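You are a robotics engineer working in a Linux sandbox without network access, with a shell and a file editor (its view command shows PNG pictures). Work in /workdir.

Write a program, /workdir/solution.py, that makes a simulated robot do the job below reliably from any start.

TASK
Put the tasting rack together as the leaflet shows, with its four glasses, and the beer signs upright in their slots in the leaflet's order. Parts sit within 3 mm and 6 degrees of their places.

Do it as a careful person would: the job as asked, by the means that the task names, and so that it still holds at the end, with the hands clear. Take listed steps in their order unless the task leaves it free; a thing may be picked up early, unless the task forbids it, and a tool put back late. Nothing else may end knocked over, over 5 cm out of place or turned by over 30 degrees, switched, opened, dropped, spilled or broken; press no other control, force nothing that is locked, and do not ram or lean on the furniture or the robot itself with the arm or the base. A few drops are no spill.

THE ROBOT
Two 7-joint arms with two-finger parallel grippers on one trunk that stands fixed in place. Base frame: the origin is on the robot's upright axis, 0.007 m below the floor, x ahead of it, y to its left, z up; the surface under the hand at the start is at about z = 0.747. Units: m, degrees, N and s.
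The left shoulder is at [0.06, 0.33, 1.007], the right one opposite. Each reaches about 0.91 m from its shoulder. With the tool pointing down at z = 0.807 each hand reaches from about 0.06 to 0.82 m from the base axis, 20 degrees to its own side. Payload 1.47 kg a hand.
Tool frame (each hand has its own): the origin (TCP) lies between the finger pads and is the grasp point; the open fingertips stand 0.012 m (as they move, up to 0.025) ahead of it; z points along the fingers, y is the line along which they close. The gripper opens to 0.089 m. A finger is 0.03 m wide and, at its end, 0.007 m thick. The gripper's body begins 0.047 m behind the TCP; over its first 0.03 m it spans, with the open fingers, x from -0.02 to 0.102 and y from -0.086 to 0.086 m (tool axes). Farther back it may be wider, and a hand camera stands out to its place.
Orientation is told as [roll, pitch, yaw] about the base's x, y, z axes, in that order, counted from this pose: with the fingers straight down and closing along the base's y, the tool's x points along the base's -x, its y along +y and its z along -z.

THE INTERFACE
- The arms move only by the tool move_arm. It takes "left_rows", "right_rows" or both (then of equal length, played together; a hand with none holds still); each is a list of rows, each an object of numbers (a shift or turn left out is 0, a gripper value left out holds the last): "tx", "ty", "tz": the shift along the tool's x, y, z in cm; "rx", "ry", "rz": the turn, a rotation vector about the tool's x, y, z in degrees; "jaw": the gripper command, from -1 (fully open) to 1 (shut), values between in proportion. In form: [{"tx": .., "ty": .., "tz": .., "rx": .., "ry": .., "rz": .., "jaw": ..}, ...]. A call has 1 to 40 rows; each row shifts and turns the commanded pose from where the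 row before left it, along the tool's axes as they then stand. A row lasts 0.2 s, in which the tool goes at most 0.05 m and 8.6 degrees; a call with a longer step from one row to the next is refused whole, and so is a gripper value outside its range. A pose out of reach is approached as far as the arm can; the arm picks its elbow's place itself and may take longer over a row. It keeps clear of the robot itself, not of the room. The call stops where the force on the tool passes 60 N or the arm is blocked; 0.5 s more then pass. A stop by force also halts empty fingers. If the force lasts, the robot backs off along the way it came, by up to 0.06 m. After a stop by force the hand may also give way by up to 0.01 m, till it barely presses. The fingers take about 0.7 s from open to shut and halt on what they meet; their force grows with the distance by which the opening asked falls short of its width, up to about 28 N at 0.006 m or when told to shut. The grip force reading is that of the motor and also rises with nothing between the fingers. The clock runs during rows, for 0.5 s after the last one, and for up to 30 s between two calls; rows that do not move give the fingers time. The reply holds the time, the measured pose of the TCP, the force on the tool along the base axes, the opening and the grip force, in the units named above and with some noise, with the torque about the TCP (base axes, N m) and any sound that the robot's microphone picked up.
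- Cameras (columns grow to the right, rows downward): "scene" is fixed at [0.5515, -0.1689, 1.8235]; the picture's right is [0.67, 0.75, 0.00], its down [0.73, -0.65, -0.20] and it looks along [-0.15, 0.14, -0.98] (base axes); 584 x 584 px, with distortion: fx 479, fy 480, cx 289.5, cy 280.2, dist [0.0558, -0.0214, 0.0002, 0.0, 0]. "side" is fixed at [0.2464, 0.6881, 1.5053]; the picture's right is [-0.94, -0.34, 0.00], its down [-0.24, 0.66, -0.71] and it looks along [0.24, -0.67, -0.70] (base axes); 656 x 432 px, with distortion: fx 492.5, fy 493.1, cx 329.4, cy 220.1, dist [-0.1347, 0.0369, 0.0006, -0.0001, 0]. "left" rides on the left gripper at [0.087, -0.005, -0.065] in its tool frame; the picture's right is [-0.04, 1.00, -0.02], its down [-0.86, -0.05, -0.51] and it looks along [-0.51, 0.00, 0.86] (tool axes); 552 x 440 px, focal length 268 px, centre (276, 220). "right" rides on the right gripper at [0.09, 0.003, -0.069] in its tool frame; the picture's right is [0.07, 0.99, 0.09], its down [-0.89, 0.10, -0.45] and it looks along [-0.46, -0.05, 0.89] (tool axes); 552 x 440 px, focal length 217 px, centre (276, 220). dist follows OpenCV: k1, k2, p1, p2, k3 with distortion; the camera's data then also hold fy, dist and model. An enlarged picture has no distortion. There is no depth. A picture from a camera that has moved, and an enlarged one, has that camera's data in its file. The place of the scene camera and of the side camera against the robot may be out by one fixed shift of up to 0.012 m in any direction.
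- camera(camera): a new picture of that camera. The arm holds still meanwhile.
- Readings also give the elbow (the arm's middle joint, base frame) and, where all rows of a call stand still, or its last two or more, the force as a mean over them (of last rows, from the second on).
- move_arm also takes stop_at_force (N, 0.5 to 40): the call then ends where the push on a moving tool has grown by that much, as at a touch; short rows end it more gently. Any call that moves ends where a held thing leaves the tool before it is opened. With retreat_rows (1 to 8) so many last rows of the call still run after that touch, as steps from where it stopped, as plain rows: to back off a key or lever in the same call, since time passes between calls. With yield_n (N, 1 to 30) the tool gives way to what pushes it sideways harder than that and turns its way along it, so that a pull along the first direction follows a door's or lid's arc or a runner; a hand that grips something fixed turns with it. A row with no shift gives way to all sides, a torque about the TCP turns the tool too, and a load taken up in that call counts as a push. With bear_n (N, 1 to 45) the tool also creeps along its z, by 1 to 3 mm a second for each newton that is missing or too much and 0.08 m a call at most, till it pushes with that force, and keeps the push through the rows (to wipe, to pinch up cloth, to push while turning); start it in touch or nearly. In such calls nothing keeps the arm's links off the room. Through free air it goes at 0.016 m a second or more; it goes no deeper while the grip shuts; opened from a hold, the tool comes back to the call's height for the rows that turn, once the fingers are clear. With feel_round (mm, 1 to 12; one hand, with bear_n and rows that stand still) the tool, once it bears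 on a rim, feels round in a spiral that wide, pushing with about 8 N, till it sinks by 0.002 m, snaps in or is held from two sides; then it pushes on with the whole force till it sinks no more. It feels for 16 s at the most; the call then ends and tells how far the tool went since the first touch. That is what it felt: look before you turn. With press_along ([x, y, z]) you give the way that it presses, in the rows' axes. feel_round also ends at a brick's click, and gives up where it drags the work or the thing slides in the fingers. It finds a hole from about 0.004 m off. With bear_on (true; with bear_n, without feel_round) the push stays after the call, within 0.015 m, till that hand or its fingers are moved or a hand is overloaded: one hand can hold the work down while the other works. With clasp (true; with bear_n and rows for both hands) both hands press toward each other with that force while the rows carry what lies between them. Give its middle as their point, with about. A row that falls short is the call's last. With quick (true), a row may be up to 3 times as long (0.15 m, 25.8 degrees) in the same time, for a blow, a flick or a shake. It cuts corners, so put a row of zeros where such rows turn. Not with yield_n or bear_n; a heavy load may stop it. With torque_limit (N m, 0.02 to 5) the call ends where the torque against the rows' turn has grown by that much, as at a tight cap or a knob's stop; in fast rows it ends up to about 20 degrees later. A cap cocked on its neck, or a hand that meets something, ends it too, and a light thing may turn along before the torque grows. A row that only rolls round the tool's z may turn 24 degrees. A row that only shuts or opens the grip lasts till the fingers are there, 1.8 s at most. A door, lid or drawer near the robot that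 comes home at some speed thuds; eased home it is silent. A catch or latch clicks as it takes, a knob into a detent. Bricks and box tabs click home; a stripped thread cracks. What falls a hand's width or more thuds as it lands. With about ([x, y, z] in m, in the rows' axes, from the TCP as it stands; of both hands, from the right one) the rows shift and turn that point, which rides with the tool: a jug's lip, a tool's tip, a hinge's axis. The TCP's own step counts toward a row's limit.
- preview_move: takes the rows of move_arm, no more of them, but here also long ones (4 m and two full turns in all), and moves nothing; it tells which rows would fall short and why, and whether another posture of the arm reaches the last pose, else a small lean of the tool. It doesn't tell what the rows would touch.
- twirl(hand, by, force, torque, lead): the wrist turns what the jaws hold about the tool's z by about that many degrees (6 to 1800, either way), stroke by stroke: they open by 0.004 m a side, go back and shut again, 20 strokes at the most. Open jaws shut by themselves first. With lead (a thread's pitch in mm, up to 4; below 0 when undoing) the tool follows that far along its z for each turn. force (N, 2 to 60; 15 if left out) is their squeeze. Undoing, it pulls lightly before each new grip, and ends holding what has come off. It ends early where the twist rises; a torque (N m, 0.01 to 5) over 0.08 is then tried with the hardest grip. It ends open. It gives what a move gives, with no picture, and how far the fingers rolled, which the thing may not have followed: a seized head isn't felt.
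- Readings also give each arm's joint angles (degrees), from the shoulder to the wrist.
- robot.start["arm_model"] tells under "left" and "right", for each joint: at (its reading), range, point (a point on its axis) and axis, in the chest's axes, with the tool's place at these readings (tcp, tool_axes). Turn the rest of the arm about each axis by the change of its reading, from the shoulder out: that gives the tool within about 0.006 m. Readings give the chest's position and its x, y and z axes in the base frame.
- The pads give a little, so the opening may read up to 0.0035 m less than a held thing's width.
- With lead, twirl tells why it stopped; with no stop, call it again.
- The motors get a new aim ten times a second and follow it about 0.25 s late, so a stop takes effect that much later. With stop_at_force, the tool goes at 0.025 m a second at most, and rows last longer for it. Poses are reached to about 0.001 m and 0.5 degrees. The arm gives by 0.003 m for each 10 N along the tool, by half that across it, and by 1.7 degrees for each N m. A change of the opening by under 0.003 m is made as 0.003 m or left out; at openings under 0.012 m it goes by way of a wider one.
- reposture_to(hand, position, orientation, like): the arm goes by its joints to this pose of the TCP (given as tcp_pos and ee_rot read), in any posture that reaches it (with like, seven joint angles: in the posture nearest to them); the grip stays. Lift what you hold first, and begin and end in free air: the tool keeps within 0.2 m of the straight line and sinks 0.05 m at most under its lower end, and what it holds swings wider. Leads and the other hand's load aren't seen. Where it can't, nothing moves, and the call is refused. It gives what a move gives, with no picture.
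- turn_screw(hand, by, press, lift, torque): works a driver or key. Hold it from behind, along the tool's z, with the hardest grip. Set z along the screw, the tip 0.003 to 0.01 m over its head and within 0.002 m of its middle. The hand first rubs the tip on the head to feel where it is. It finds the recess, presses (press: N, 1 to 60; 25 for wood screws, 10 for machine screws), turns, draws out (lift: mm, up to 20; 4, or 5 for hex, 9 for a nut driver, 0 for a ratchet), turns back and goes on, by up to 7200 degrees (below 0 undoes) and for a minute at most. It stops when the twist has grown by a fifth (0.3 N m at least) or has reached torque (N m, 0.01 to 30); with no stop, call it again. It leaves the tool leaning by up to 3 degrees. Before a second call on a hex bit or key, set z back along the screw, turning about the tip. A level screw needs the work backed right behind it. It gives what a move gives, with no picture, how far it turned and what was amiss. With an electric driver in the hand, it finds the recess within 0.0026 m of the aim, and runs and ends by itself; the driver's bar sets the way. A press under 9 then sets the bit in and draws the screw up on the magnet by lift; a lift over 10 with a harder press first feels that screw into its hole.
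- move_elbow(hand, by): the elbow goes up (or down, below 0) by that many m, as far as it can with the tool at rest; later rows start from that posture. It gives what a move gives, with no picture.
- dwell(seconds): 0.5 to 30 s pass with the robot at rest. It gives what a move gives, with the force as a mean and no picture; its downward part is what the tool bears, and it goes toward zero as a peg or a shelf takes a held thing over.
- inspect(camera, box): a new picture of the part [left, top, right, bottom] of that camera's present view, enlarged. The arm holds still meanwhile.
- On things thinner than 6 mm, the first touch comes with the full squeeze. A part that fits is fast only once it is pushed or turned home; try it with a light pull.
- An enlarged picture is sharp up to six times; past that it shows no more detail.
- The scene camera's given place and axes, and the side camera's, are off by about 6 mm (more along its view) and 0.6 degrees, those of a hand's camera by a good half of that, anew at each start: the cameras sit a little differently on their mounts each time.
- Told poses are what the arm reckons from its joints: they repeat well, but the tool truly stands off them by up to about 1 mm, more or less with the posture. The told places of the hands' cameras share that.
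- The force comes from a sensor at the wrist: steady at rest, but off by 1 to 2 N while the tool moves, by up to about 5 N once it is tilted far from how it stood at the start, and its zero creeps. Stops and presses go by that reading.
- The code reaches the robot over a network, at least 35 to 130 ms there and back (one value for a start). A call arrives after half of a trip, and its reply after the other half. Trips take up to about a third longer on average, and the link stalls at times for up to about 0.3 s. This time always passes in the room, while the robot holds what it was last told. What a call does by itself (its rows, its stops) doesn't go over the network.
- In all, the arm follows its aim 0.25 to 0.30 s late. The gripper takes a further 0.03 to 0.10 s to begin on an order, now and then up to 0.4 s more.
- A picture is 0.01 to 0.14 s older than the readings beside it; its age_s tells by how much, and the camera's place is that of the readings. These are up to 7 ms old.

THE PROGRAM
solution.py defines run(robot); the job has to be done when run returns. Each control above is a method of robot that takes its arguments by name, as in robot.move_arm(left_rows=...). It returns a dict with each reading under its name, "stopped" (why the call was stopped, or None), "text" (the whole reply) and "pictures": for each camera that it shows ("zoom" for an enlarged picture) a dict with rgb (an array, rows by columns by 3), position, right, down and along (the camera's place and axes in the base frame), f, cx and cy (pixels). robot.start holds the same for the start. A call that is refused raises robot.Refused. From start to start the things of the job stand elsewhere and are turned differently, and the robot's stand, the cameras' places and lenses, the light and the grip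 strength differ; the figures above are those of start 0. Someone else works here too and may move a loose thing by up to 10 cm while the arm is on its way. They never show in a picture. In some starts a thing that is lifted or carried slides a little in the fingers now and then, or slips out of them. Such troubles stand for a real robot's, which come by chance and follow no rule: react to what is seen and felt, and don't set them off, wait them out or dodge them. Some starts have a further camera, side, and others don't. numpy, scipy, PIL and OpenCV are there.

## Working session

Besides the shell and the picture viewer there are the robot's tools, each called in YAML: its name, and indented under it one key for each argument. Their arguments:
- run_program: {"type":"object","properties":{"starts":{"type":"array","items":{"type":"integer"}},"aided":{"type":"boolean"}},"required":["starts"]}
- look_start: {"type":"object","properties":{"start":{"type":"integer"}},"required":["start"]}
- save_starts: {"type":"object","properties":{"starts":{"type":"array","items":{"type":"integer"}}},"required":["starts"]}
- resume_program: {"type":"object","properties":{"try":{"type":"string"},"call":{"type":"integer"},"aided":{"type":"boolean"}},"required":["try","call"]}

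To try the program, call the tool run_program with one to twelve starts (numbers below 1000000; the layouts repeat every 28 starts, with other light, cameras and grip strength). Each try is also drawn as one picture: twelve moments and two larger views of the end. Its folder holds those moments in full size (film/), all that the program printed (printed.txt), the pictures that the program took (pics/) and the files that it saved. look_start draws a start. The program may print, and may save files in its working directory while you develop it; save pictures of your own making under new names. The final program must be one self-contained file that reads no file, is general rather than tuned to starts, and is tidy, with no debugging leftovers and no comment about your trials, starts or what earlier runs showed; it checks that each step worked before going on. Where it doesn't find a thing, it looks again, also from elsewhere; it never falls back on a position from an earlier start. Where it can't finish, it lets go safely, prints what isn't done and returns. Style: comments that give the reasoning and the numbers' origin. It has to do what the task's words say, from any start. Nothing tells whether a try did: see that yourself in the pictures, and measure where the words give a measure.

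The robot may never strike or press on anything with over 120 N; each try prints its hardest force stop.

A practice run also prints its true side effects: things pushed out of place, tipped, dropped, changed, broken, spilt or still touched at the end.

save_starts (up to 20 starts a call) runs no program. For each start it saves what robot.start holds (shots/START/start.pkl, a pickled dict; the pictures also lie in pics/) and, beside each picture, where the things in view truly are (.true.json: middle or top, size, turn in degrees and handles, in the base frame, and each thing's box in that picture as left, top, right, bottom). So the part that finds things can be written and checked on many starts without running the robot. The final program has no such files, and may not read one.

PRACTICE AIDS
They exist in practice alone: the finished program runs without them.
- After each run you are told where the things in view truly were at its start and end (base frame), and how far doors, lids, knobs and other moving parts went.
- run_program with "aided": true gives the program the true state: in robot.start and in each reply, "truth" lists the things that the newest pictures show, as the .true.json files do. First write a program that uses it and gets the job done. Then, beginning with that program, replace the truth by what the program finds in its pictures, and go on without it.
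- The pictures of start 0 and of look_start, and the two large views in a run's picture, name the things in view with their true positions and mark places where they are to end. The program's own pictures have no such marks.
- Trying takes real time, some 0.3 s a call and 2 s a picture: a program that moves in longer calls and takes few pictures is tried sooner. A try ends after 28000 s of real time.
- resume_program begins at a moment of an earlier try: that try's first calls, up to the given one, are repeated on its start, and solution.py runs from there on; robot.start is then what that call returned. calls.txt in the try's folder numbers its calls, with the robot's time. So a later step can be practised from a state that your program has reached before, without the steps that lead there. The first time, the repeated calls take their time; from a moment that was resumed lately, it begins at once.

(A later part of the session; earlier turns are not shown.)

View /workdir/runs/013_start6/film.png

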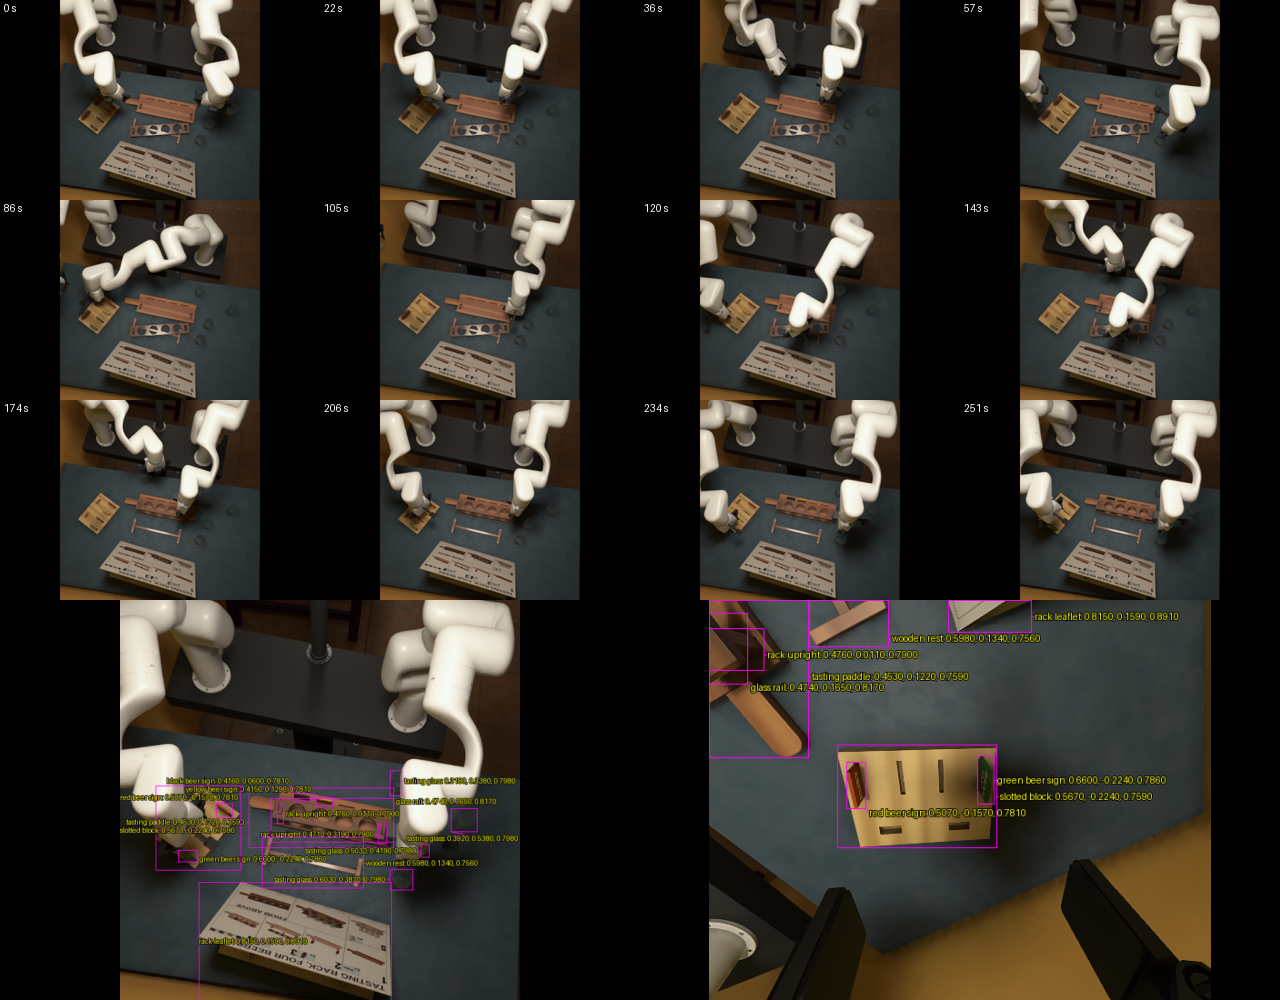

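run_program:
  starts: [0,5,8,12,14,15,16,17,19,20,21,22]
  aided: true

```text
start 0: the program ran to its end; ended at 373 s after 220 calls; force stops 0; side effects: none; picture: runs/014_start0/film.png
truly, at the start (base frame, m): tasting paddle middle [0.46, -0.058, 0.756], turned -108.0 degrees; rack upright middle [0.407, -0.436, 0.786], turned 94.0 degrees; rack upright middle [0.509, -0.429, 0.786], turned 92.0 degrees; glass rail middle [0.635, -0.054, 0.764], turned -95.0 degrees; tasting glass middle [0.34, 0.001, 0.794], turned 124.0 degrees; tasting glass middle [0.396, 0.334, 0.794], turned 171.0 degrees; tasting glass middle [0.399, 0.172, 0.794], turned -103.0 degrees; tasting glass middle [0.667, 0.391, 0.794], turned 123.0 degrees; red beer sign middle [0.426, -0.352, 0.777], turned 94.0 degrees; green beer sign middle [0.373, -0.355, 0.777], turned 94.0 degrees; yellow beer sign middle [0.479, -0.348, 0.777], turned 94.0 degrees; black beer sign middle [0.533, -0.345, 0.777], turned 94.0 degrees; slotted block middle [0.455, -0.386, 0.756], turned -86.0 degrees; wooden rest middle [0.613, -0.017, 0.752], turned -110.0 degrees
truly, at the end (base frame, m): tasting paddle middle [0.459, -0.058, 0.756], turned -108.0 degrees; rack upright middle [0.539, 0.118, 0.786], turned 72.0 degrees; rack upright middle [0.444, -0.167, 0.786], turned 72.0 degrees; glass rail middle [0.491, -0.024, 0.812], turned -108.0 degrees; tasting glass middle [0.522, 0.072, 0.813], turned 136.0 degrees; tasting glass middle [0.459, -0.121, 0.813], turned 122.0 degrees; tasting glass middle [0.501, 0.008, 0.813], turned -120.0 degrees; tasting glass middle [0.48, -0.057, 0.813], turned 75.0 degrees; red beer sign middle [0.469, 0.09, 0.777], turned 72.0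 degrees; green beer sign middle [0.448, 0.026, 0.777], turned 71.0 degrees; yellow beer sign middle [0.427, -0.039, 0.777], turned 71.0 degrees; black beer sign middle [0.405, -0.103, 0.777], turned 71.0 degrees; wooden rest middle [0.614, -0.017, 0.752], turned -110.0 degrees; slotted block middle [0.455, -0.387, 0.756], turned -86.0 degrees; rack leaflet middle [0.821, -0.102, 0.89], turned -99.0 degrees

start 5: the program ran to its end; ended at 386 s after 223 calls; force stops 0; side effects: none; picture: runs/014_start5/film.png
truly, at the start (base frame, m): tasting paddle middle [0.463, -0.012, 0.743], turned -75.0 degrees; rack upright middle [0.584, -0.352, 0.772], turned 94.0 degrees; rack upright middle [0.682, -0.345, 0.772], turned 94.0 degrees; glass rail middle [0.649, -0.009, 0.749], turned 90.0 degrees; tasting glass middle [0.609, 0.29, 0.78], turned -39.0 degrees; tasting glass middle [0.293, 0.408, 0.78], turned -24.0 degrees; tasting glass middle [0.315, 0.226, 0.78], turned 78.0 degrees; tasting glass middle [0.469, 0.392, 0.78], turned -146.0 degrees; red beer sign middle [0.704, -0.265, 0.764], turned 94.0 degrees; green beer sign middle [0.602, -0.272, 0.764], turned -86.0 degrees; yellow beer sign middle [0.551, -0.275, 0.764], turned -86.0 degrees; black beer sign middle [0.653, -0.269, 0.764], turned 94.0 degrees; wooden rest middle [0.62, 0.018, 0.74], turned -87.0 degrees
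truly, at the end (base frame, m): tasting paddle middle [0.463, -0.012, 0.743], turned -74.0 degrees; rack upright middle [0.434, 0.169, 0.772], turned 106.0 degrees; rack upright middle [0.51, -0.107, 0.772], turned 105.0 degrees; glass rail middle [0.472, 0.031, 0.797], turned 106.0 degrees; tasting glass middle [0.447, 0.125, 0.797], turned -54.0 degrees; tasting glass middle [0.481, -0.001, 0.797], turned -99.0 degrees; tasting glass middle [0.499, -0.063, 0.797], turned 62.0 degrees; tasting glass middle [0.462, 0.062, 0.797], turned 173.0 degrees; red beer sign middle [0.393, 0.11, 0.764], turned 106.0 degrees; green beer sign middle [0.41, 0.048, 0.764], turned -74.0 degrees; yellow beer sign middle [0.428, -0.014, 0.764], turned -74.0 degrees; black beer sign middle [0.445, -0.077, 0.764], turned 106.0 degrees; wooden rest middle [0.62, 0.018, 0.74], turned -87.0 degrees; slotted block middle [0.63, -0.305, 0.743], turned -86.0 degrees; rack leaflet middle [0.803, 0.132, 0.861], turned -85.0 degrees

start 8: the program ran to its end; ended at 135 s after 88 calls; force stops 0; side effects: rack upright is still touched; picture: runs/014_start8/film.png
truly, at the start (base frame, m): tasting paddle middle [0.409, -0.033, 0.743], turned -84.0 degrees; rack upright middle [0.348, -0.466, 0.772], turned 110.0 degrees; rack upright middle [0.442, -0.431, 0.772], turned 110.0 degrees; glass rail middle [0.656, -0.203, 0.749], turned -79.0 degrees; tasting glass middle [0.432, 0.317, 0.781], turned 89.0 degrees; tasting glass middle [0.555, 0.243, 0.781], turned 21.0 degrees; tasting glass middle [0.607, 0.351, 0.781], turned 21.0 degrees; tasting glass middle [0.709, 0.165, 0.781], turned -105.0 degrees; red beer sign middle [0.343, -0.382, 0.764], turned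 110.0 degrees; green beer sign middle [0.392, -0.364, 0.764], turned -70.0 degrees; yellow beer sign middle [0.294, -0.4, 0.764], turned -70.0 degrees; black beer sign middle [0.441, -0.347, 0.764], turned 110.0 degrees; wooden rest middle [0.619, -0.142, 0.741], turned -100.0 degrees; slotted block middle [0.38, -0.406, 0.743], turned -70.0 degrees; rack leaflet middle [0.85, -0.125, 0.871], turned -95.0 degrees
truly, at the end (base frame, m): tasting paddle middle [0.409, -0.033, 0.743], turned -84.0 degrees; rack upright middle [0.41, 0.155, 0.772], turned 95.0 degrees; rack upright middle [0.439, -0.131, 0.797], turned 96.0 degrees; glass rail middle [0.656, -0.203, 0.749], turned -79.0 degrees; tasting glass middle [0.432, 0.317, 0.781], turned 89.0 degrees; tasting glass middle [0.555, 0.243, 0.781], turned 21.0 degrees; tasting glass middle [0.607, 0.351, 0.781], turned 21.0 degrees; tasting glass middle [0.709, 0.165, 0.781], turned -105.0 degrees; red beer sign middle [0.345, -0.384, 0.764], turned 109.0 degrees; green beer sign middle [0.394, -0.368, 0.764], turned -72.0 degrees; yellow beer sign middle [0.296, -0.401, 0.764], turned -71.0 degrees; black beer sign middle [0.445, -0.35, 0.764], turned 109.0 degrees; wooden rest middle [0.619, -0.142, 0.741], turned -100.0 degrees; slotted block middle [0.381, -0.409, 0.743], turned -71.0 degrees; rack leaflet middle [0.85, -0.125, 0.871], turned -95.0 degrees
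the upright does not go in
FAIL the upright does not go in

start 12: the program ran to its end; ended at 227 s after 132 calls; force stops 0; side effects: none; picture: runs/014_start12/film.png
truly, at the start (base frame, m): tasting paddle middle [0.31, 0.119, 0.74], turned 84.0 degrees; rack upright middle [0.354, -0.365, 0.772], turned 64.0 degrees; rack upright middle [0.451, -0.412, 0.772], turned -117.0 degrees; glass rail middle [0.539, -0.023, 0.747], turned 70.0 degrees; tasting glass middle [0.456, 0.221, 0.78], turned 26.0 degrees; tasting glass middle [0.656, 0.403, 0.78], turned -105.0 degrees; tasting glass middle [0.554, 0.283, 0.78], turned 10.0 degrees; tasting glass middle [0.471, 0.352, 0.78], turned -100.0 degrees; red beer sign middle [0.364, -0.274, 0.763], turned 64.0 degrees; green beer sign middle [0.465, -0.323, 0.763], turned -116.0 degrees; yellow beer sign middle [0.516, -0.347, 0.763], turned -116.0 degrees; black beer sign middle [0.414, -0.298, 0.763], turned 64.0 degrees; wooden rest middle [0.564, 0.045, 0.736], turned -91.0 degrees; slotted block middle [0.423, -0.345, 0.74], turned -116.0 degrees; rack leaflet middle [0.731, -0.08, 0.857], turned -95.0 degrees
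truly, at the end (base frame, m): tasting paddle middle [0.311, 0.119, 0.74], turned 84.0 degrees; rack upright middle [0.302, 0.236, 0.772], turned -96.0 degrees; rack upright middle [0.267, -0.078, 0.772], turned -96.0 degrees; glass rail middle [0.285, 0.079, 0.8], turned 84.0 degrees; tasting glass middle [0.456, 0.221, 0.78], turned 26.0 degrees; tasting glass middle [0.656, 0.403, 0.78], turned -105.0 degrees; tasting glass middle [0.554, 0.283, 0.78], turned 10.0 degrees; tasting glass middle [0.471, 0.352, 0.78], turned -100.0 degrees; red beer sign middle [0.363, -0.274, 0.763], turned 64.0 degrees; green beer sign middle [0.457, -0.335, 0.773], turned -113.0 degrees; yellow beer sign middle [0.349, 0.108, 0.763], turned -96.0 degrees; black beer sign middle [0.356, 0.179, 0.763], turned 84.0 degrees; slotted block middle [0.423, -0.345, 0.74], turned -116.0 degrees; wooden rest middle [0.564, 0.045, 0.736], turned -91.0 degrees; rack leaflet middle [0.731, -0.08, 0.857], turned -95.0 degrees
the right arm stopped: stopped in row 5 (right hand): the held thing left the tool; the commanded pose is now the measured one
FAIL the right arm stopped: stopped in row 5 (right hand): the held thing left the tool; the commanded pose is now the measured one

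start 14: the program ran to its end; ended at 124 s after 66 calls; force stops 0; side effects: rack upright is still touched; picture: runs/014_start14/film.png
truly, at the start (base frame, m): tasting paddle middle [0.512, 0.123, 0.751], turned -79.0 degrees; rack upright middle [0.586, -0.212, 0.779], turned -87.0 degrees; rack upright middle [0.683, -0.209, 0.779], turned 92.0 degrees; glass rail middle [0.676, 0.187, 0.757], turned 103.0 degrees; tasting glass middle [0.595, 0.48, 0.787], turned 29.0 degrees; tasting glass middle [0.415, 0.484, 0.787], turned 7.0 degrees; tasting glass middle [0.457, 0.375, 0.787], turned 143.0 degrees; tasting glass middle [0.605, 0.592, 0.787], turned 131.0 degrees; red beer sign middle [0.607, -0.134, 0.771], turned -88.0 degrees; green beer sign middle [0.657, -0.132, 0.771], turned 92.0 degrees; yellow beer sign middle [0.708, -0.131, 0.771], turned -88.0 degrees; black beer sign middle [0.557, -0.135, 0.771], turned 92.0 degrees; slotted block middle [0.633, -0.167, 0.751], turned -88.0 degrees; wooden rest middle [0.634, 0.229, 0.748], turned -82.0 degrees
truly, at the end (base frame, m): tasting paddle middle [0.512, 0.123, 0.751], turned -79.0 degrees; rack upright middle [0.495, 0.298, 0.802], turned 101.0 degrees; rack upright middle [0.683, -0.209, 0.779], turned 92.0 degrees; glass rail middle [0.676, 0.187, 0.757], turned 103.0 degrees; tasting glass middle [0.595, 0.48, 0.787], turned 29.0 degrees; tasting glass middle [0.415, 0.484, 0.787], turned 7.0 degrees; tasting glass middle [0.457, 0.375, 0.787], turned 143.0 degrees; tasting glass middle [0.605, 0.592, 0.787], turned 131.0 degrees; red beer sign middle [0.607, -0.134, 0.771], turned -88.0 degrees; green beer sign middle [0.657, -0.132, 0.771], turned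 92.0 degrees; yellow beer sign middle [0.708, -0.131, 0.771], turned -88.0 degrees; black beer sign middle [0.557, -0.135, 0.771], turned 92.0 degrees; wooden rest middle [0.634, 0.229, 0.748], turned -82.0 degrees; rack leaflet middle [0.867, 0.168, 0.872], turned -80.0 degrees
the upright does not go in
FAIL the upright does not go in

start 15: the program ran to its end; ended at 429 s after 263 calls; force stops 0; side effects: none; picture: runs/014_start15/film.png
truly, at the start (base frame, m): tasting paddle middle [0.513, 0.05, 0.756], turned -73.0 degrees; rack upright middle [0.618, -0.341, 0.787], turned 125.0 degrees; rack upright middle [0.705, -0.281, 0.787], turned 123.0 degrees; glass rail middle [0.615, 0.162, 0.766], turned -66.0 degrees; tasting glass middle [0.468, 0.463, 0.796], turned 164.0 degrees; tasting glass middle [0.357, 0.505, 0.796], turned -172.0 degrees; tasting glass middle [0.34, 0.232, 0.796], turned 98.0 degrees; tasting glass middle [0.553, 0.513, 0.796], turned -25.0 degrees; red beer sign middle [0.591, -0.257, 0.779], turned -55.0 degrees; green beer sign middle [0.681, -0.195, 0.779], turned -55.0 degrees; yellow beer sign middle [0.546, -0.289, 0.779], turned -55.0 degrees; black beer sign middle [0.636, -0.226, 0.779], turned -55.0 degrees; slotted block middle [0.634, -0.272, 0.756], turned -55.0 degrees; wooden rest middle [0.624, 0.153, 0.753], turned -82.0 degrees; rack leaflet middle [0.794, 0.282, 0.876], turned -90.0 degrees
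truly, at the end (base frame, m): tasting paddle middle [0.513, 0.051, 0.756], turned -73.0 degrees; rack upright middle [0.475, 0.244, 0.787], turned 108.0 degrees; rack upright middle [0.567, -0.049, 0.787], turned 107.0 degrees; glass rail middle [0.521, 0.097, 0.814], turned -73.0 degrees; tasting glass middle [0.51, 0.13, 0.815], turned 122.0 degrees; tasting glass middle [0.554, -0.003, 0.815], turned 115.0 degrees; tasting glass middle [0.491, 0.198, 0.815], turned 115.0 degrees; tasting glass middle [0.531, 0.064, 0.815], turned -68.0 degrees; red beer sign middle [0.475, 0.047, 0.779], turned -72.0 degrees; green beer sign middle [0.434, 0.18, 0.779], turned -73.0 degrees; yellow beer sign middle [0.495, -0.019, 0.779], turned -73.0 degrees; black beer sign middle [0.454, 0.113, 0.779], turned -72.0 degrees; wooden rest middle [0.625, 0.153, 0.753], turned -82.0 degrees; slotted block middle [0.634, -0.272, 0.756], turned -55.0 degrees; rack leaflet middle [0.794, 0.282, 0.876], turned -90.0 degrees
the block is not where it was
the glass is not where it should be

start 16: the program ran to its end; ended at 377 s after 225 calls; force stops 0; side effects: none; picture: runs/014_start16/film.png
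truly, at the start (base frame, m): tasting paddle middle [0.486, -0.045, 0.751], turned -92.0 degrees; rack upright middle [0.555, -0.411, 0.781], turned 79.0 degrees; rack upright middle [0.656, -0.43, 0.781], turned 79.0 degrees; glass rail middle [0.626, 0.076, 0.76], turned 79.0 degrees; tasting glass middle [0.705, 0.31, 0.789], turned 61.0 degrees; tasting glass middle [0.33, 0.189, 0.789], turned -19.0 degrees; tasting glass middle [0.469, 0.438, 0.789], turned -2.0 degrees; tasting glass middle [0.4, 0.28, 0.789], turned -59.0 degrees; red beer sign middle [0.594, -0.335, 0.773], turned -101.0 degrees; green beer sign middle [0.699, -0.355, 0.773], turned -101.0 degrees; yellow beer sign middle [0.647, -0.345, 0.773], turned 79.0 degrees; black beer sign middle [0.542, -0.325, 0.773], turned 79.0 degrees; slotted block middle [0.614, -0.375, 0.751], turned -101.0 degrees; wooden rest middle [0.621, 0.067, 0.748], turned -86.0 degrees; rack leaflet middle [0.787, -0.009, 0.875], turned -89.0 degrees
truly, at the end (base frame, m): tasting paddle middle [0.487, -0.045, 0.751], turned -92.0 degrees; rack upright middle [0.513, 0.144, 0.781], turned 88.0 degrees; rack upright middle [0.505, -0.155, 0.781], turned 88.0 degrees; glass rail middle [0.509, -0.006, 0.808], turned 88.0 degrees; tasting glass middle [0.508, -0.041, 0.808], turned 29.0 degrees; tasting glass middle [0.512, 0.095, 0.808], turned -22.0 degrees; tasting glass middle [0.506, -0.108, 0.808], turned -64.0 degrees; tasting glass middle [0.51, 0.027, 0.808], turned -91.0 degrees; red beer sign middle [0.454, 0.099, 0.773], turned -92.0 degrees; green beer sign middle [0.452, 0.03, 0.773], turned -92.0 degrees; yellow beer sign middle [0.451, -0.037, 0.773], turned 88.0 degrees; black beer sign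 middle [0.449, -0.105, 0.773], turned 88.0 degrees; wooden rest middle [0.621, 0.067, 0.748], turned -86.0 degrees; slotted block middle [0.611, -0.375, 0.751], turned -101.0 degrees; rack leaflet middle [0.787, -0.009, 0.875], turned -89.0 degrees

start 17: the program ran to its end; ended at 404 s after 235 calls; force stops 0; side effects: none; picture: runs/014_start17/film.png
truly, at the start (base frame, m): tasting paddle middle [0.484, 0.042, 0.755], turned -102.0 degrees; rack upright middle [0.467, -0.326, 0.782], turned 92.0 degrees; rack upright middle [0.562, -0.322, 0.782], turned 92.0 degrees; glass rail middle [0.668, 0.104, 0.762], turned 99.0 degrees; tasting glass middle [0.423, 0.325, 0.79], turned -20.0 degrees; tasting glass middle [0.615, 0.566, 0.79], turned -17.0 degrees; tasting glass middle [0.352, 0.06, 0.79], turned -15.0 degrees; tasting glass middle [0.519, 0.389, 0.79], turned -119.0 degrees; red beer sign middle [0.536, -0.247, 0.775], turned 92.0 degrees; green beer sign middle [0.437, -0.251, 0.775], turned -87.0 degrees; yellow beer sign middle [0.585, -0.245, 0.775], turned 92.0 degrees; black beer sign middle [0.487, -0.249, 0.775], turned 92.0 degrees; slotted block middle [0.513, -0.281, 0.755], turned -88.0 degrees; wooden rest middle [0.636, 0.125, 0.753], turned 77.0 degrees
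truly, at the end (base frame, m): tasting paddle middle [0.484, 0.043, 0.755], turned -102.0 degrees; rack upright middle [0.541, 0.211, 0.782], turned 77.0 degrees; rack upright middle [0.481, -0.059, 0.782], turned 77.0 degrees; glass rail middle [0.511, 0.076, 0.807], turned 77.0 degrees; tasting glass middle [0.519, 0.106, 0.807], turned -33.0 degrees; tasting glass middle [0.491, -0.016, 0.807], turned -85.0 degrees; tasting glass middle [0.504, 0.045, 0.807], turned 2.0 degrees; tasting glass middle [0.533, 0.167, 0.807], turned -132.0 degrees; red beer sign middle [0.479, 0.18, 0.775], turned 77.0 degrees; green beer sign middle [0.438, -0.004, 0.775], turned -103.0 degrees; yellow beer sign middle [0.452, 0.057, 0.775], turned 77.0 degrees; black beer sign middle [0.466, 0.118, 0.775], turned 77.0 degrees; wooden rest middle [0.638, 0.125, 0.753], turned 76.0 degrees; slotted block middle [0.511, -0.282, 0.755], turned -88.0 degrees; rack leaflet middle [0.88, 0.103, 0.887], turned -89.0 degrees

start 19: the program ran to its end; ended at 82 s after 42 calls; force stops 0; side effects: rack upright is still touched; picture: runs/014_start19/film.png
truly, at the start (base frame, m): tasting paddle middle [0.588, -0.055, 0.743], turned -70.0 degrees; rack upright middle [0.529, -0.417, 0.773], turned 94.0 degrees; rack upright middle [0.629, -0.414, 0.773], turned 92.0 degrees; glass rail middle [0.773, -0.034, 0.752], turned 84.0 degrees; tasting glass middle [0.559, 0.269, 0.781], turned 133.0 degrees; tasting glass middle [0.374, 0.237, 0.781], turned 55.0 degrees; tasting glass middle [0.435, 0.34, 0.781], turned -91.0 degrees; tasting glass middle [0.705, 0.212, 0.781], turned 115.0 degrees; red beer sign middle [0.498, -0.338, 0.765], turned -87.0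 degrees; green beer sign middle [0.603, -0.334, 0.765], turned -88.0 degrees; yellow beer sign middle [0.55, -0.336, 0.765], turned 92.0 degrees; black beer sign middle [0.655, -0.333, 0.765], turned 92.0 degrees; slotted block middle [0.578, -0.371, 0.743], turned -88.0 degrees
truly, at the end (base frame, m): tasting paddle middle [0.588, -0.055, 0.743], turned -70.0 degrees; rack upright middle [0.542, 0.074, 0.852], turned 110.0 degrees; rack upright middle [0.629, -0.414, 0.773], turned 92.0 degrees; glass rail middle [0.773, -0.034, 0.752], turned 84.0 degrees; tasting glass middle [0.559, 0.269, 0.781], turned 133.0 degrees; tasting glass middle [0.374, 0.237, 0.781], turned 55.0 degrees; tasting glass middle [0.435, 0.34, 0.781], turned -91.0 degrees; tasting glass middle [0.705, 0.212, 0.781], turned 115.0 degrees; red beer sign middle [0.498, -0.338, 0.765], turned -87.0 degrees; green beer sign middle [0.603, -0.334, 0.765], turned -88.0 degrees; yellow beer sign middle [0.55, -0.336, 0.765], turned 92.0 degrees; black beer sign middle [0.655, -0.333, 0.765], turned 92.0 degrees; wooden rest middle [0.741, -0.016, 0.74], turned -85.0 degrees; rack leaflet middle [0.942, -0.045, 0.862], turned -86.0 degrees
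the right arm stopped: out of reach
FAIL the right arm stopped: out of reach

start 20: the program ran to its end; ended at 5 s after 1 calls; force stops 0; side effects: none; picture: runs/014_start20/film.png
truly, at the start (base frame, m): tasting paddle middle [0.525, -0.04, 0.757], turned -105.0 degrees; rack upright middle [0.504, -0.476, 0.787], turned 93.0 degrees; rack upright middle [0.607, -0.471, 0.787], turned 93.0 degrees; glass rail middle [0.711, -0.134, 0.766], turned -107.0 degrees; tasting glass middle [0.767, 0.288, 0.796], turned -114.0 degrees; tasting glass middle [0.455, 0.229, 0.796], turned -29.0 degrees; tasting glass middle [0.573, 0.354, 0.796], turned -97.0 degrees; tasting glass middle [0.676, 0.127, 0.796], turned 162.0 degrees; red beer sign middle [0.471, -0.394, 0.779], turned -87.0 degrees; green beer sign middle [0.579, -0.389, 0.779], turned 93.0 degrees; yellow beer sign middle [0.632, -0.387, 0.779], turned -87.0 degrees; black beer sign middle [0.525, -0.392, 0.779], turned 93.0 degrees; slotted block middle [0.554, -0.427, 0.757], turned -87.0 degrees; wooden rest middle [0.711, -0.134, 0.754], turned -107.0 degrees
truly, at the end (base frame, m): tasting paddle middle [0.525, -0.04, 0.757], turned -105.0 degrees; rack upright middle [0.504, -0.476, 0.787], turned 93.0 degrees; rack upright middle [0.607, -0.471, 0.787], turned 93.0 degrees; glass rail middle [0.711, -0.134, 0.766], turned -107.0 degrees; tasting glass middle [0.767, 0.288, 0.796], turned -114.0 degrees; tasting glass middle [0.455, 0.229, 0.796], turned -29.0 degrees; tasting glass middle [0.573, 0.354, 0.796], turned -97.0 degrees; tasting glass middle [0.676, 0.127, 0.796], turned 162.0 degrees; red beer sign middle [0.471, -0.394, 0.779], turned -87.0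 degrees; green beer sign middle [0.579, -0.389, 0.779], turned 93.0 degrees; yellow beer sign middle [0.632, -0.387, 0.779], turned -87.0 degrees; black beer sign middle [0.525, -0.392, 0.779], turned 93.0 degrees; slotted block middle [0.554, -0.427, 0.757], turned -87.0 degrees; wooden rest middle [0.711, -0.134, 0.754], turned -107.0 degrees
FAIL the right arm stopped: stopped in row 9 (right hand): the arm was blocked (forearm on something outside); the commanded pose is now the measured one

start 21: the program ran to its end; ended at 413 s after 231 calls; force stops 0; side effects: none; picture: runs/014_start21/film.png
truly, at the start (base frame, m): tasting paddle middle [0.512, -0.002, 0.743], turned -88.0 degrees; rack upright middle [0.496, -0.355, 0.774], turned 43.0 degrees; rack upright middle [0.569, -0.432, 0.774], turned 43.0 degrees; glass rail middle [0.655, 0.078, 0.752], turned 82.0 degrees; tasting glass middle [0.388, 0.189, 0.782], turned -20.0 degrees; tasting glass middle [0.619, 0.299, 0.782], turned -134.0 degrees; tasting glass middle [0.345, 0.506, 0.782], turned -155.0 degrees; tasting glass middle [0.374, 0.326, 0.782], turned 148.0 degrees; yellow beer sign middle [0.575, -0.315, 0.765], turned 43.0 degrees; green beer sign middle [0.613, -0.355, 0.765], turned 43.0 degrees; red beer sign middle [0.537, -0.275, 0.765], turned -137.0 degrees; black beer sign middle [0.651, -0.395, 0.765], turned -137.0 degrees; slotted block middle [0.567, -0.36, 0.743], turned -137.0 degrees; rack leaflet middle [0.855, -0.029, 0.875], turned -93.0 degrees; wooden rest middle [0.643, 0.074, 0.739], turned -93.0 degrees
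truly, at the end (base frame, m): tasting paddle middle [0.513, -0.001, 0.743], turned -87.0 degrees; rack upright middle [0.525, 0.197, 0.774], turned 92.0 degrees; rack upright middle [0.539, -0.113, 0.774], turned 93.0 degrees; glass rail middle [0.532, 0.042, 0.801], turned 93.0 degrees; tasting glass middle [0.527, 0.146, 0.801], turned -18.0 degrees; tasting glass middle [0.532, 0.076, 0.801], turned -164.0 degrees; tasting glass middle [0.537, -0.063, 0.801], turned 147.0 degrees; tasting glass middle [0.534, 0.006, 0.801], turned 123.0 degrees; yellow beer sign middle [0.467, 0.145, 0.765], turned 93.0 degrees; green beer sign middle [0.471, 0.074, 0.765], turned 93.0 degrees; red beer sign middle [0.475, 0.005, 0.765], turned -87.0 degrees; black beer sign middle [0.478, -0.066, 0.765], turned -88.0 degrees; wooden rest middle [0.645, 0.074, 0.739], turned -93.0 degrees; slotted block middle [0.567, -0.36, 0.743], turned -137.0 degrees; rack leaflet middle [0.855, -0.029, 0.875], turned -93.0 degrees

start 22: the program ran to its end; ended at 402 s after 215 calls; force stops 0; side effects: none; picture: runs/014_start22/film.png
truly, at the start (base frame, m): tasting paddle middle [0.402, 0.115, 0.744], turned 110.0 degrees; rack upright middle [0.53, -0.291, 0.774], turned 99.0 degrees; rack upright middle [0.633, -0.276, 0.774], turned 99.0 degrees; glass rail middle [0.541, 0.167, 0.752], turned 106.0 degrees; tasting glass middle [0.394, 0.56, 0.783], turned 147.0 degrees; tasting glass middle [0.47, 0.443, 0.783], turned -72.0 degrees; tasting glass middle [0.328, 0.41, 0.783], turned -44.0 degrees; tasting glass middle [0.63, 0.428, 0.783], turned 170.0 degrees; red beer sign middle [0.649, -0.189, 0.766], turned 99.0 degrees; green beer sign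 middle [0.596, -0.197, 0.766], turned 99.0 degrees; yellow beer sign middle [0.542, -0.205, 0.766], turned -82.0 degrees; black beer sign middle [0.488, -0.213, 0.766], turned -81.0 degrees; wooden rest middle [0.562, 0.165, 0.74], turned -66.0 degrees; slotted block middle [0.574, -0.237, 0.744], turned -81.0 degrees
truly, at the end (base frame, m): tasting paddle middle [0.403, 0.115, 0.744], turned 110.0 degrees; rack upright middle [0.344, 0.211, 0.774], turned 110.0 degrees; rack upright middle [0.451, -0.075, 0.774], turned 110.0 degrees; glass rail middle [0.397, 0.068, 0.801], turned 110.0 degrees; tasting glass middle [0.433, -0.03, 0.802], turned 78.0 degrees; tasting glass middle [0.385, 0.099, 0.802], turned -111.0 degrees; tasting glass middle [0.409, 0.036, 0.802], turned -114.0 degrees; tasting glass middle [0.363, 0.165, 0.802], turned 130.0 degrees; red beer sign middle [0.489, -0.007, 0.766], turned 110.0 degrees; green beer sign middle [0.465, 0.057, 0.766], turned 111.0 degrees; yellow beer sign middle [0.441, 0.122, 0.766], turned -69.0 degrees; black beer sign middle [0.417, 0.186, 0.766], turned -69.0 degrees; slotted block middle [0.57, -0.239, 0.744], turned -81.0 degrees; wooden rest middle [0.561, 0.165, 0.74], turned -66.0 degrees; rack leaflet middle [0.834, 0.076, 0.868], turned -88.0 degrees
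```

```bash
cd /workdir && cut -c1-200 runs/014_start8/log.txt | sed -n '/PLAN/,$p' | head -64
```

```text
  31    60 PLAN upright ('2.36', 'right', 'w12', array([ 5., -0., 52.]), array([-0.21,  0.  , -0.98]))
  32    63     l 13 [0.602 0.345 0.954] e [0.1 0.3 0.2] w88.9 F [-0.2  0.  -0.2] M [-0.01, -0.03, 0.0] spin 223 elb -58 gap 340   
  34    66     r 6 [ 0.353 -0.465  0.849] e [-0.5  0.6  0. ] w88.9 F [-0.2  0.4  0.1] M [-0.05, -0.03, 0.03] spin 217 elb -36 gap 368   
  35    66   measure#5 upright [-0.5 -0.3 -0.1 -0.5  0.1 -0. ] [('r', '0.84/42')] [0.74 0.66] [0.1 0.1 0.4]
  36    68     r 5 [ 0.353 -0.464  0.841] e [-0.1  0.4 -0.2] w27.7 F [0.  0.2 0.2] M [-0.02, -0.01, 0.03] spin 216 elb -35 gap 370   
  37    70     r 10 [ 0.353 -0.465  0.804] e [-0.7  0.6 -0.7] w27.7 F [-0.1  0.5  0.2] M [-0.07, -0.02, 0.03] spin 215 elb -16 gap 395 {'stop_at_force': 6}  
  38    72     r 3 [ 0.353 -0.465  0.805] e [-0.4  0.6 -0.8] w11.9 F [-0.2  0.1  1.4] M [-0.06, -0.04, 0.03] spin 215 elb -16 gap 395   
  39    73     r 4 [ 0.353 -0.465  0.825] e [-0.4  0.6 -1.3] w11.9 F [-0.2  0.5 -0.3] M [-0.07, -0.04, 0.02] spin 216 elb -29 gap 378 {'stop_at_force': 20}  
  40    79     r 25 [0.418 0.154 0.831] e [2.8 1.3 0.9] w11.9 F [-0.2  0.3 -0.1] M [-0.05, -0.04, 0.04] spin 135 elb -71 gap 112   
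  42    79   paddle [-0.3 -0.4  0. ] [('l', '0.89/143', array([ 0.2,  0.4, -0.4])), ('r', '0.96/86', array([-0.5, -0.1, -0.3]))]
  42    79   measure#6 upright [-0.6 -0.8 -6.2 -0.2  0.2  0.1] [('l', '0.85/67'), ('r', '0.92/40')] [0.55 0.75] [ 0.1 -0.2 -0.3]
  43    81     r 2 [0.416 0.155 0.833] e [3.5 1.5 1. ] w11.9 F [-0.2  0.2  0. ] M [-0.03, -0.05, 0.03] spin 135 elb -71 gap 111   
  44    84     r 12 [0.416 0.155 0.811] e [ 3.   1.5 -0.5] w11.9 F [-0.5  0.   2.9] M [-0.07, -0.02, 0.03] spin 135 elb -71 gap 113 {'stop_at_force': 5}  
  45    85     r 3 [0.416 0.155 0.809] e [3.3 1.8 0.9] w22.0 F [-0.3  0.4  0.3] M [-0.07, -0.05, 0.05] spin 135 elb -71 gap 113   
  46    87     r 5 [0.416 0.155 0.855] e [3.3 1.7 0.6] w22.3 F [-0.2  0.3  0.1] M [-0.04, -0.03, 0.03] spin 135 elb -70 gap 100   
  47    88     r 3 [0.416 0.155 0.865] e [3.  1.7 1. ] w88.9 F [-0.1  0.3  0.2] M [-0.04, -0.02, 0.03] spin 135 elb -70 gap 95   
  49    88   paddle [0.1 0.1 0. ] [('l', '0.90/199', array([ 0.3,  0.4, -0.4])), ('r', '0.96/99', array([-0.5, -0. , -0.3]))]
  49    88   measure#7 upright [-0.1  0.  -0.3  0.1 -0.3  0.2] [('l', '0.84/78'), ('r', '0.91/59')] [0.83 0.75] [-0.6 -0.4  0.2]
  49    88 SITS upright [ 0.2 -0.3 -0.6 -0.1 -0.2 -0.1]
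  49    88 PLAN upright ('0.99', 'right', 'w12', array([ 0.,  0., 52.]), array([ 0.,  0., -1.]))
  50    91     l 10 [0.42  0.35  1.015] e [-0.4 -0.4 -0.3] w88.9 F [ 0.1  0.3 -0.4] M [-0.06, 0.01, 0.0] spin 270 elb 57 gap 79   
  51    95     r 17 [ 0.442 -0.433  0.85 ] e [-1.   1.4 -1.1] w88.9 F [-0.1  0.2 -0.2] M [-0.04, -0.03, 0.0] spin 214 elb -41 gap 403   
  53    95   measure#8 upright [ 0.4  0.1 -0.3 -0.2  0.1 -0.2] [('l', '0.92/43'), ('r', '0.77/44')] [0.8  0.72] [ 0.  -0.4 -2.1]
  54    97     r 6 [ 0.442 -0.433  0.839] e [-0.6  0.7 -0.6] w27.7 F [ 0.   0.1 -0.3] M [0.0, 0.0, 0.0] spin 214 elb -31 gap 403   
  55   100     r 10 [ 0.442 -0.434  0.802] e [-0.6  1.9 -0.5] w27.7 F [ 0.1  0.  -0.1] M [0.0, 0.02, 0.0] spin 214 elb 45 gap 403 {'stop_at_force': 6}  
  56   101     r 3 [ 0.442 -0.434  0.802] e [-0.8  1.6 -0.4] w11.9 F [-0.1 -0.1 -0.2] M [0.02, -0.01, 0.01] spin 214 elb 45 gap 403   
  57   103     r 5 [ 0.442 -0.434  0.822] e [-1.   1.5 -0.3] w11.9 F [-0.1  0.  -0.6] M [0.01, -0.02, -0.01] spin 214 elb 6 gap 402 {'stop_at_force': 20}  
  58   107     r 17 [ 0.44  -0.138  0.832] e [1.4 1.  0.9] w11.9 F [-0.1  0.1 -0.5] M [-0.02, -0.01, 0.0] spin 158 elb -141 gap 298   
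  60   107   paddle [-2.3  0.5 -0.2] [('l', '0.98/119', array([ 0. , -0. , -0.1])), ('r', '0.82/79', array([-0.,  0.,  0.]))]
  60   107   measure#9 upright [ 0.1 -1.9  0.9 -0.  -0.1 -0.1] [('l', '0.87/39'), ('r', '0.81/54')] [0.79 0.7 ] [-0.2 -0.3 -1.6]
  61   108     r 3 [ 0.438 -0.134  0.826] e [1.5 1.6 0.4] w11.9 F [ 0.  -0.1 -0.2] M [0.02, 0.0, 0.0] spin 158 elb -140 gap 297   
  63   108   paddle [ 0.2 -0.2  0. ] [('l', '0.98/117', array([-0. ,  0. , -0.1])), ('r', '0.81/75', array([-0.1, -0. ,  0. ]))]
  63   108   measure#10 upright [-0.  -0.2  0.  -0.3  0.2 -0.1] [('l', '0.87/40'), ('r', '0.86/54')] [0.81 0.75] [ 0.  -0.8 -1.1]
  64   110     r 2 [ 0.438 -0.133  0.825] e [1.  1.4 1. ] w11.9 F [ 0.   0.  -0.3] M [0.0, 0.01, 0.0] spin 158 elb -139 gap 298   
  65   112     r 12 [ 0.438 -0.134  0.815] e [  1.8   2.1 -12.4] w11.9 F [ 0.  -0.3  0.3] M [0.04, 0.04, 0.01] spin 158 elb -138 gap 296 {'stop_at_force': 5} stopped in row 8 (right hand): the force o
  66   113     r 3 [ 0.436 -0.132  0.826] e [-0.5 -0.3  0.5] w11.9 F [ 0.2 -0.1 -0.7] M [0.02, 0.03, 0.0] spin 159 elb -135 gap 304   
  68   113   paddle [-0.1  0.2  0.1] [('l', '0.98/120', array([ 0. , -0. , -0.1])), ('r', '0.80/83', array([-0. , -0. ,  0.1]))]
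  68   113   measure#11 upright [-0.1 -0.3 -0.  -0.4  0.2  0.1] [('l', '0.96/35'), ('r', '0.84/54')] [0.84 0.73] [ 0.6 -0.4 -1.7]
  69   114     r 2 [ 0.438 -0.132  0.826] e [-0.3 -1.1  0.4] w11.9 F [-0.2  0.1 -0.6] M [-0.02, -0.03, 0.0] spin 159 elb -136 gap 302   
  70   117     r 12 [ 0.439 -0.133  0.815] e [  0.5  -0.4 -12.4] w11.9 F [-0.2 -0.3  0.2] M [0.01, -0.02, 0.01] spin 159 elb -136 gap 298 {'stop_at_force': 5} stopped in row 9 (right hand): the force 
  71   118     r 3 [ 0.438 -0.133  0.827] e [-0.3 -0.7 -0.4] w11.9 F [ 0.1 -0.1 -0.4] M [0.01, 0.02, 0.01] spin 158 elb -135 gap 303   
  73   118   paddle [-0.2  0.   0. ] [('l', '0.98/118', array([ 0. , -0. , -0.1])), ('r', '0.80/79', array([ 0. , -0. ,  0.1]))]
  73   118   measure#12 upright [ 0.1 -0.2 -0.7 -0.1 -0.  -0. ] [('l', '0.97/40'), ('r', '0.83/54')] [0.84 0.77] [ 0.1 -1.  -2.5]
  74   119     r 2 [ 0.438 -0.133  0.826] e [-1.  -0.5  0.1] w11.9 F [ 0.1 -0.1 -0.6] M [0.01, 0.02, 0.01] spin 158 elb -135 gap 304   
  75   122     r 12 [ 0.438 -0.133  0.815] e [ -0.4  -0.6 -12.5] w11.9 F [ 0.  -0.2  0.6] M [-0.02, 0.03, 0.0] spin 158 elb -136 gap 299 {'stop_at_force': 5} stopped in row 8 (right hand): the force o
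  76   123     r 3 [ 0.438 -0.133  0.825] e [-0.8 -0.2  0.9] w11.9 F [-0.1 -0.1 -0.7] M [0.03, 0.0, -0.01] spin 158 elb -134 gap 305   
  78   123   paddle [0.3 0.2 0.1] [('l', '0.98/122', array([ 0.1, -0. , -0.1])), ('r', '0.80/77', array([-0. ,  0. ,  0.2]))]
  78   123   measure#13 upright [ 0.2 -0.7 -0.1  0.   0.  -0.2] [('l', '1.00/43'), ('r', '0.81/44')] [0.86 0.76] [ 0.2 -1.2 -3. ]
  79   124     r 2 [ 0.439 -0.132  0.827] e [-0.2 -0.5  0.1] w11.9 F [ 0.   0.  -0.7] M [0.0, 0.01, 0.0] spin 158 elb -133 gap 306   
  80   126     r 12 [ 0.439 -0.132  0.815] e [  0.   -0.5 -10.9] w11.9 F [-0.2  0.1  0.3] M [0.0, -0.01, 0.0] spin 159 elb -133 gap 302 {'stop_at_force': 5} stopped in row 9 (right hand): the force on
  81   128     r 3 [ 0.439 -0.133  0.827] e [-0.6  0.6  0. ] w11.9 F [-0.1  0.1 -0.4] M [-0.01, -0.02, 0.0] spin 159 elb -131 gap 310   
  83   128   paddle [-0.2 -0.2 -0. ] [('l', '0.97/118', array([ 0. , -0. , -0.1])), ('r', '0.82/77', array([ 0. , -0. ,  0.1]))]
  83   128   measure#14 upright [-0.4  0.3 -0.  -0.2 -0.   0.2] [('l', '0.96/35'), ('r', '0.72/44')] [0.78 0.68] [ 0.5 -1.2 -2.8]
  84   129     r 2 [ 0.439 -0.132  0.827] e [ 0.2 -0.2 -0.3] w11.9 F [-0.1 -0.2 -0.3] M [0.03, -0.01, 0.0] spin 158 elb -132 gap 306   
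  85   131     r 12 [ 0.439 -0.132  0.815] e [  0.3  -0.2 -11.8] w11.9 F [-0.1 -0.2  0.2] M [0.03, -0.02, 0.0] spin 158 elb -133 gap 302 {'stop_at_force': 5} stopped in row 9 (right hand): the force o
  86   132     r 3 [ 0.438 -0.132  0.827] e [-0.6 -0.4 -0.3] w11.9 F [-0.2 -0.2 -0.7] M [0.03, -0.02, 0.0] spin 158 elb -130 gap 309   
  86   132 MISHAP the upright does not go in
  87   134     l 3 [0.42  0.349 1.015] e [-0.5 -0.1 -0.3] w88.9 F [ 0.3 -0.1 -0.1] M [0.02, 0.04, 0.01] spin 270 elb 58 gap 309   
  88   135     l 3 [0.42  0.349 1.015] e [-0.5 -0.1 -0.3] w88.9 F [ 0.2 -0.1 -0.1] M [0.02, 0.03, 0.0] spin 270 elb 58 gap 309   
  88   135 Traceback (most recent call last):
  File "solution.py", line 1758, in run
    J=Assembler(Spy(robot)); J.survey(); log([(round(a,2),round(float(b),2)) for a,b,_ in J.results]); J.assemble()
                                                                                                       ~~~~~~~~~~^^
  File "solution.py", line 1691, in assemble
```

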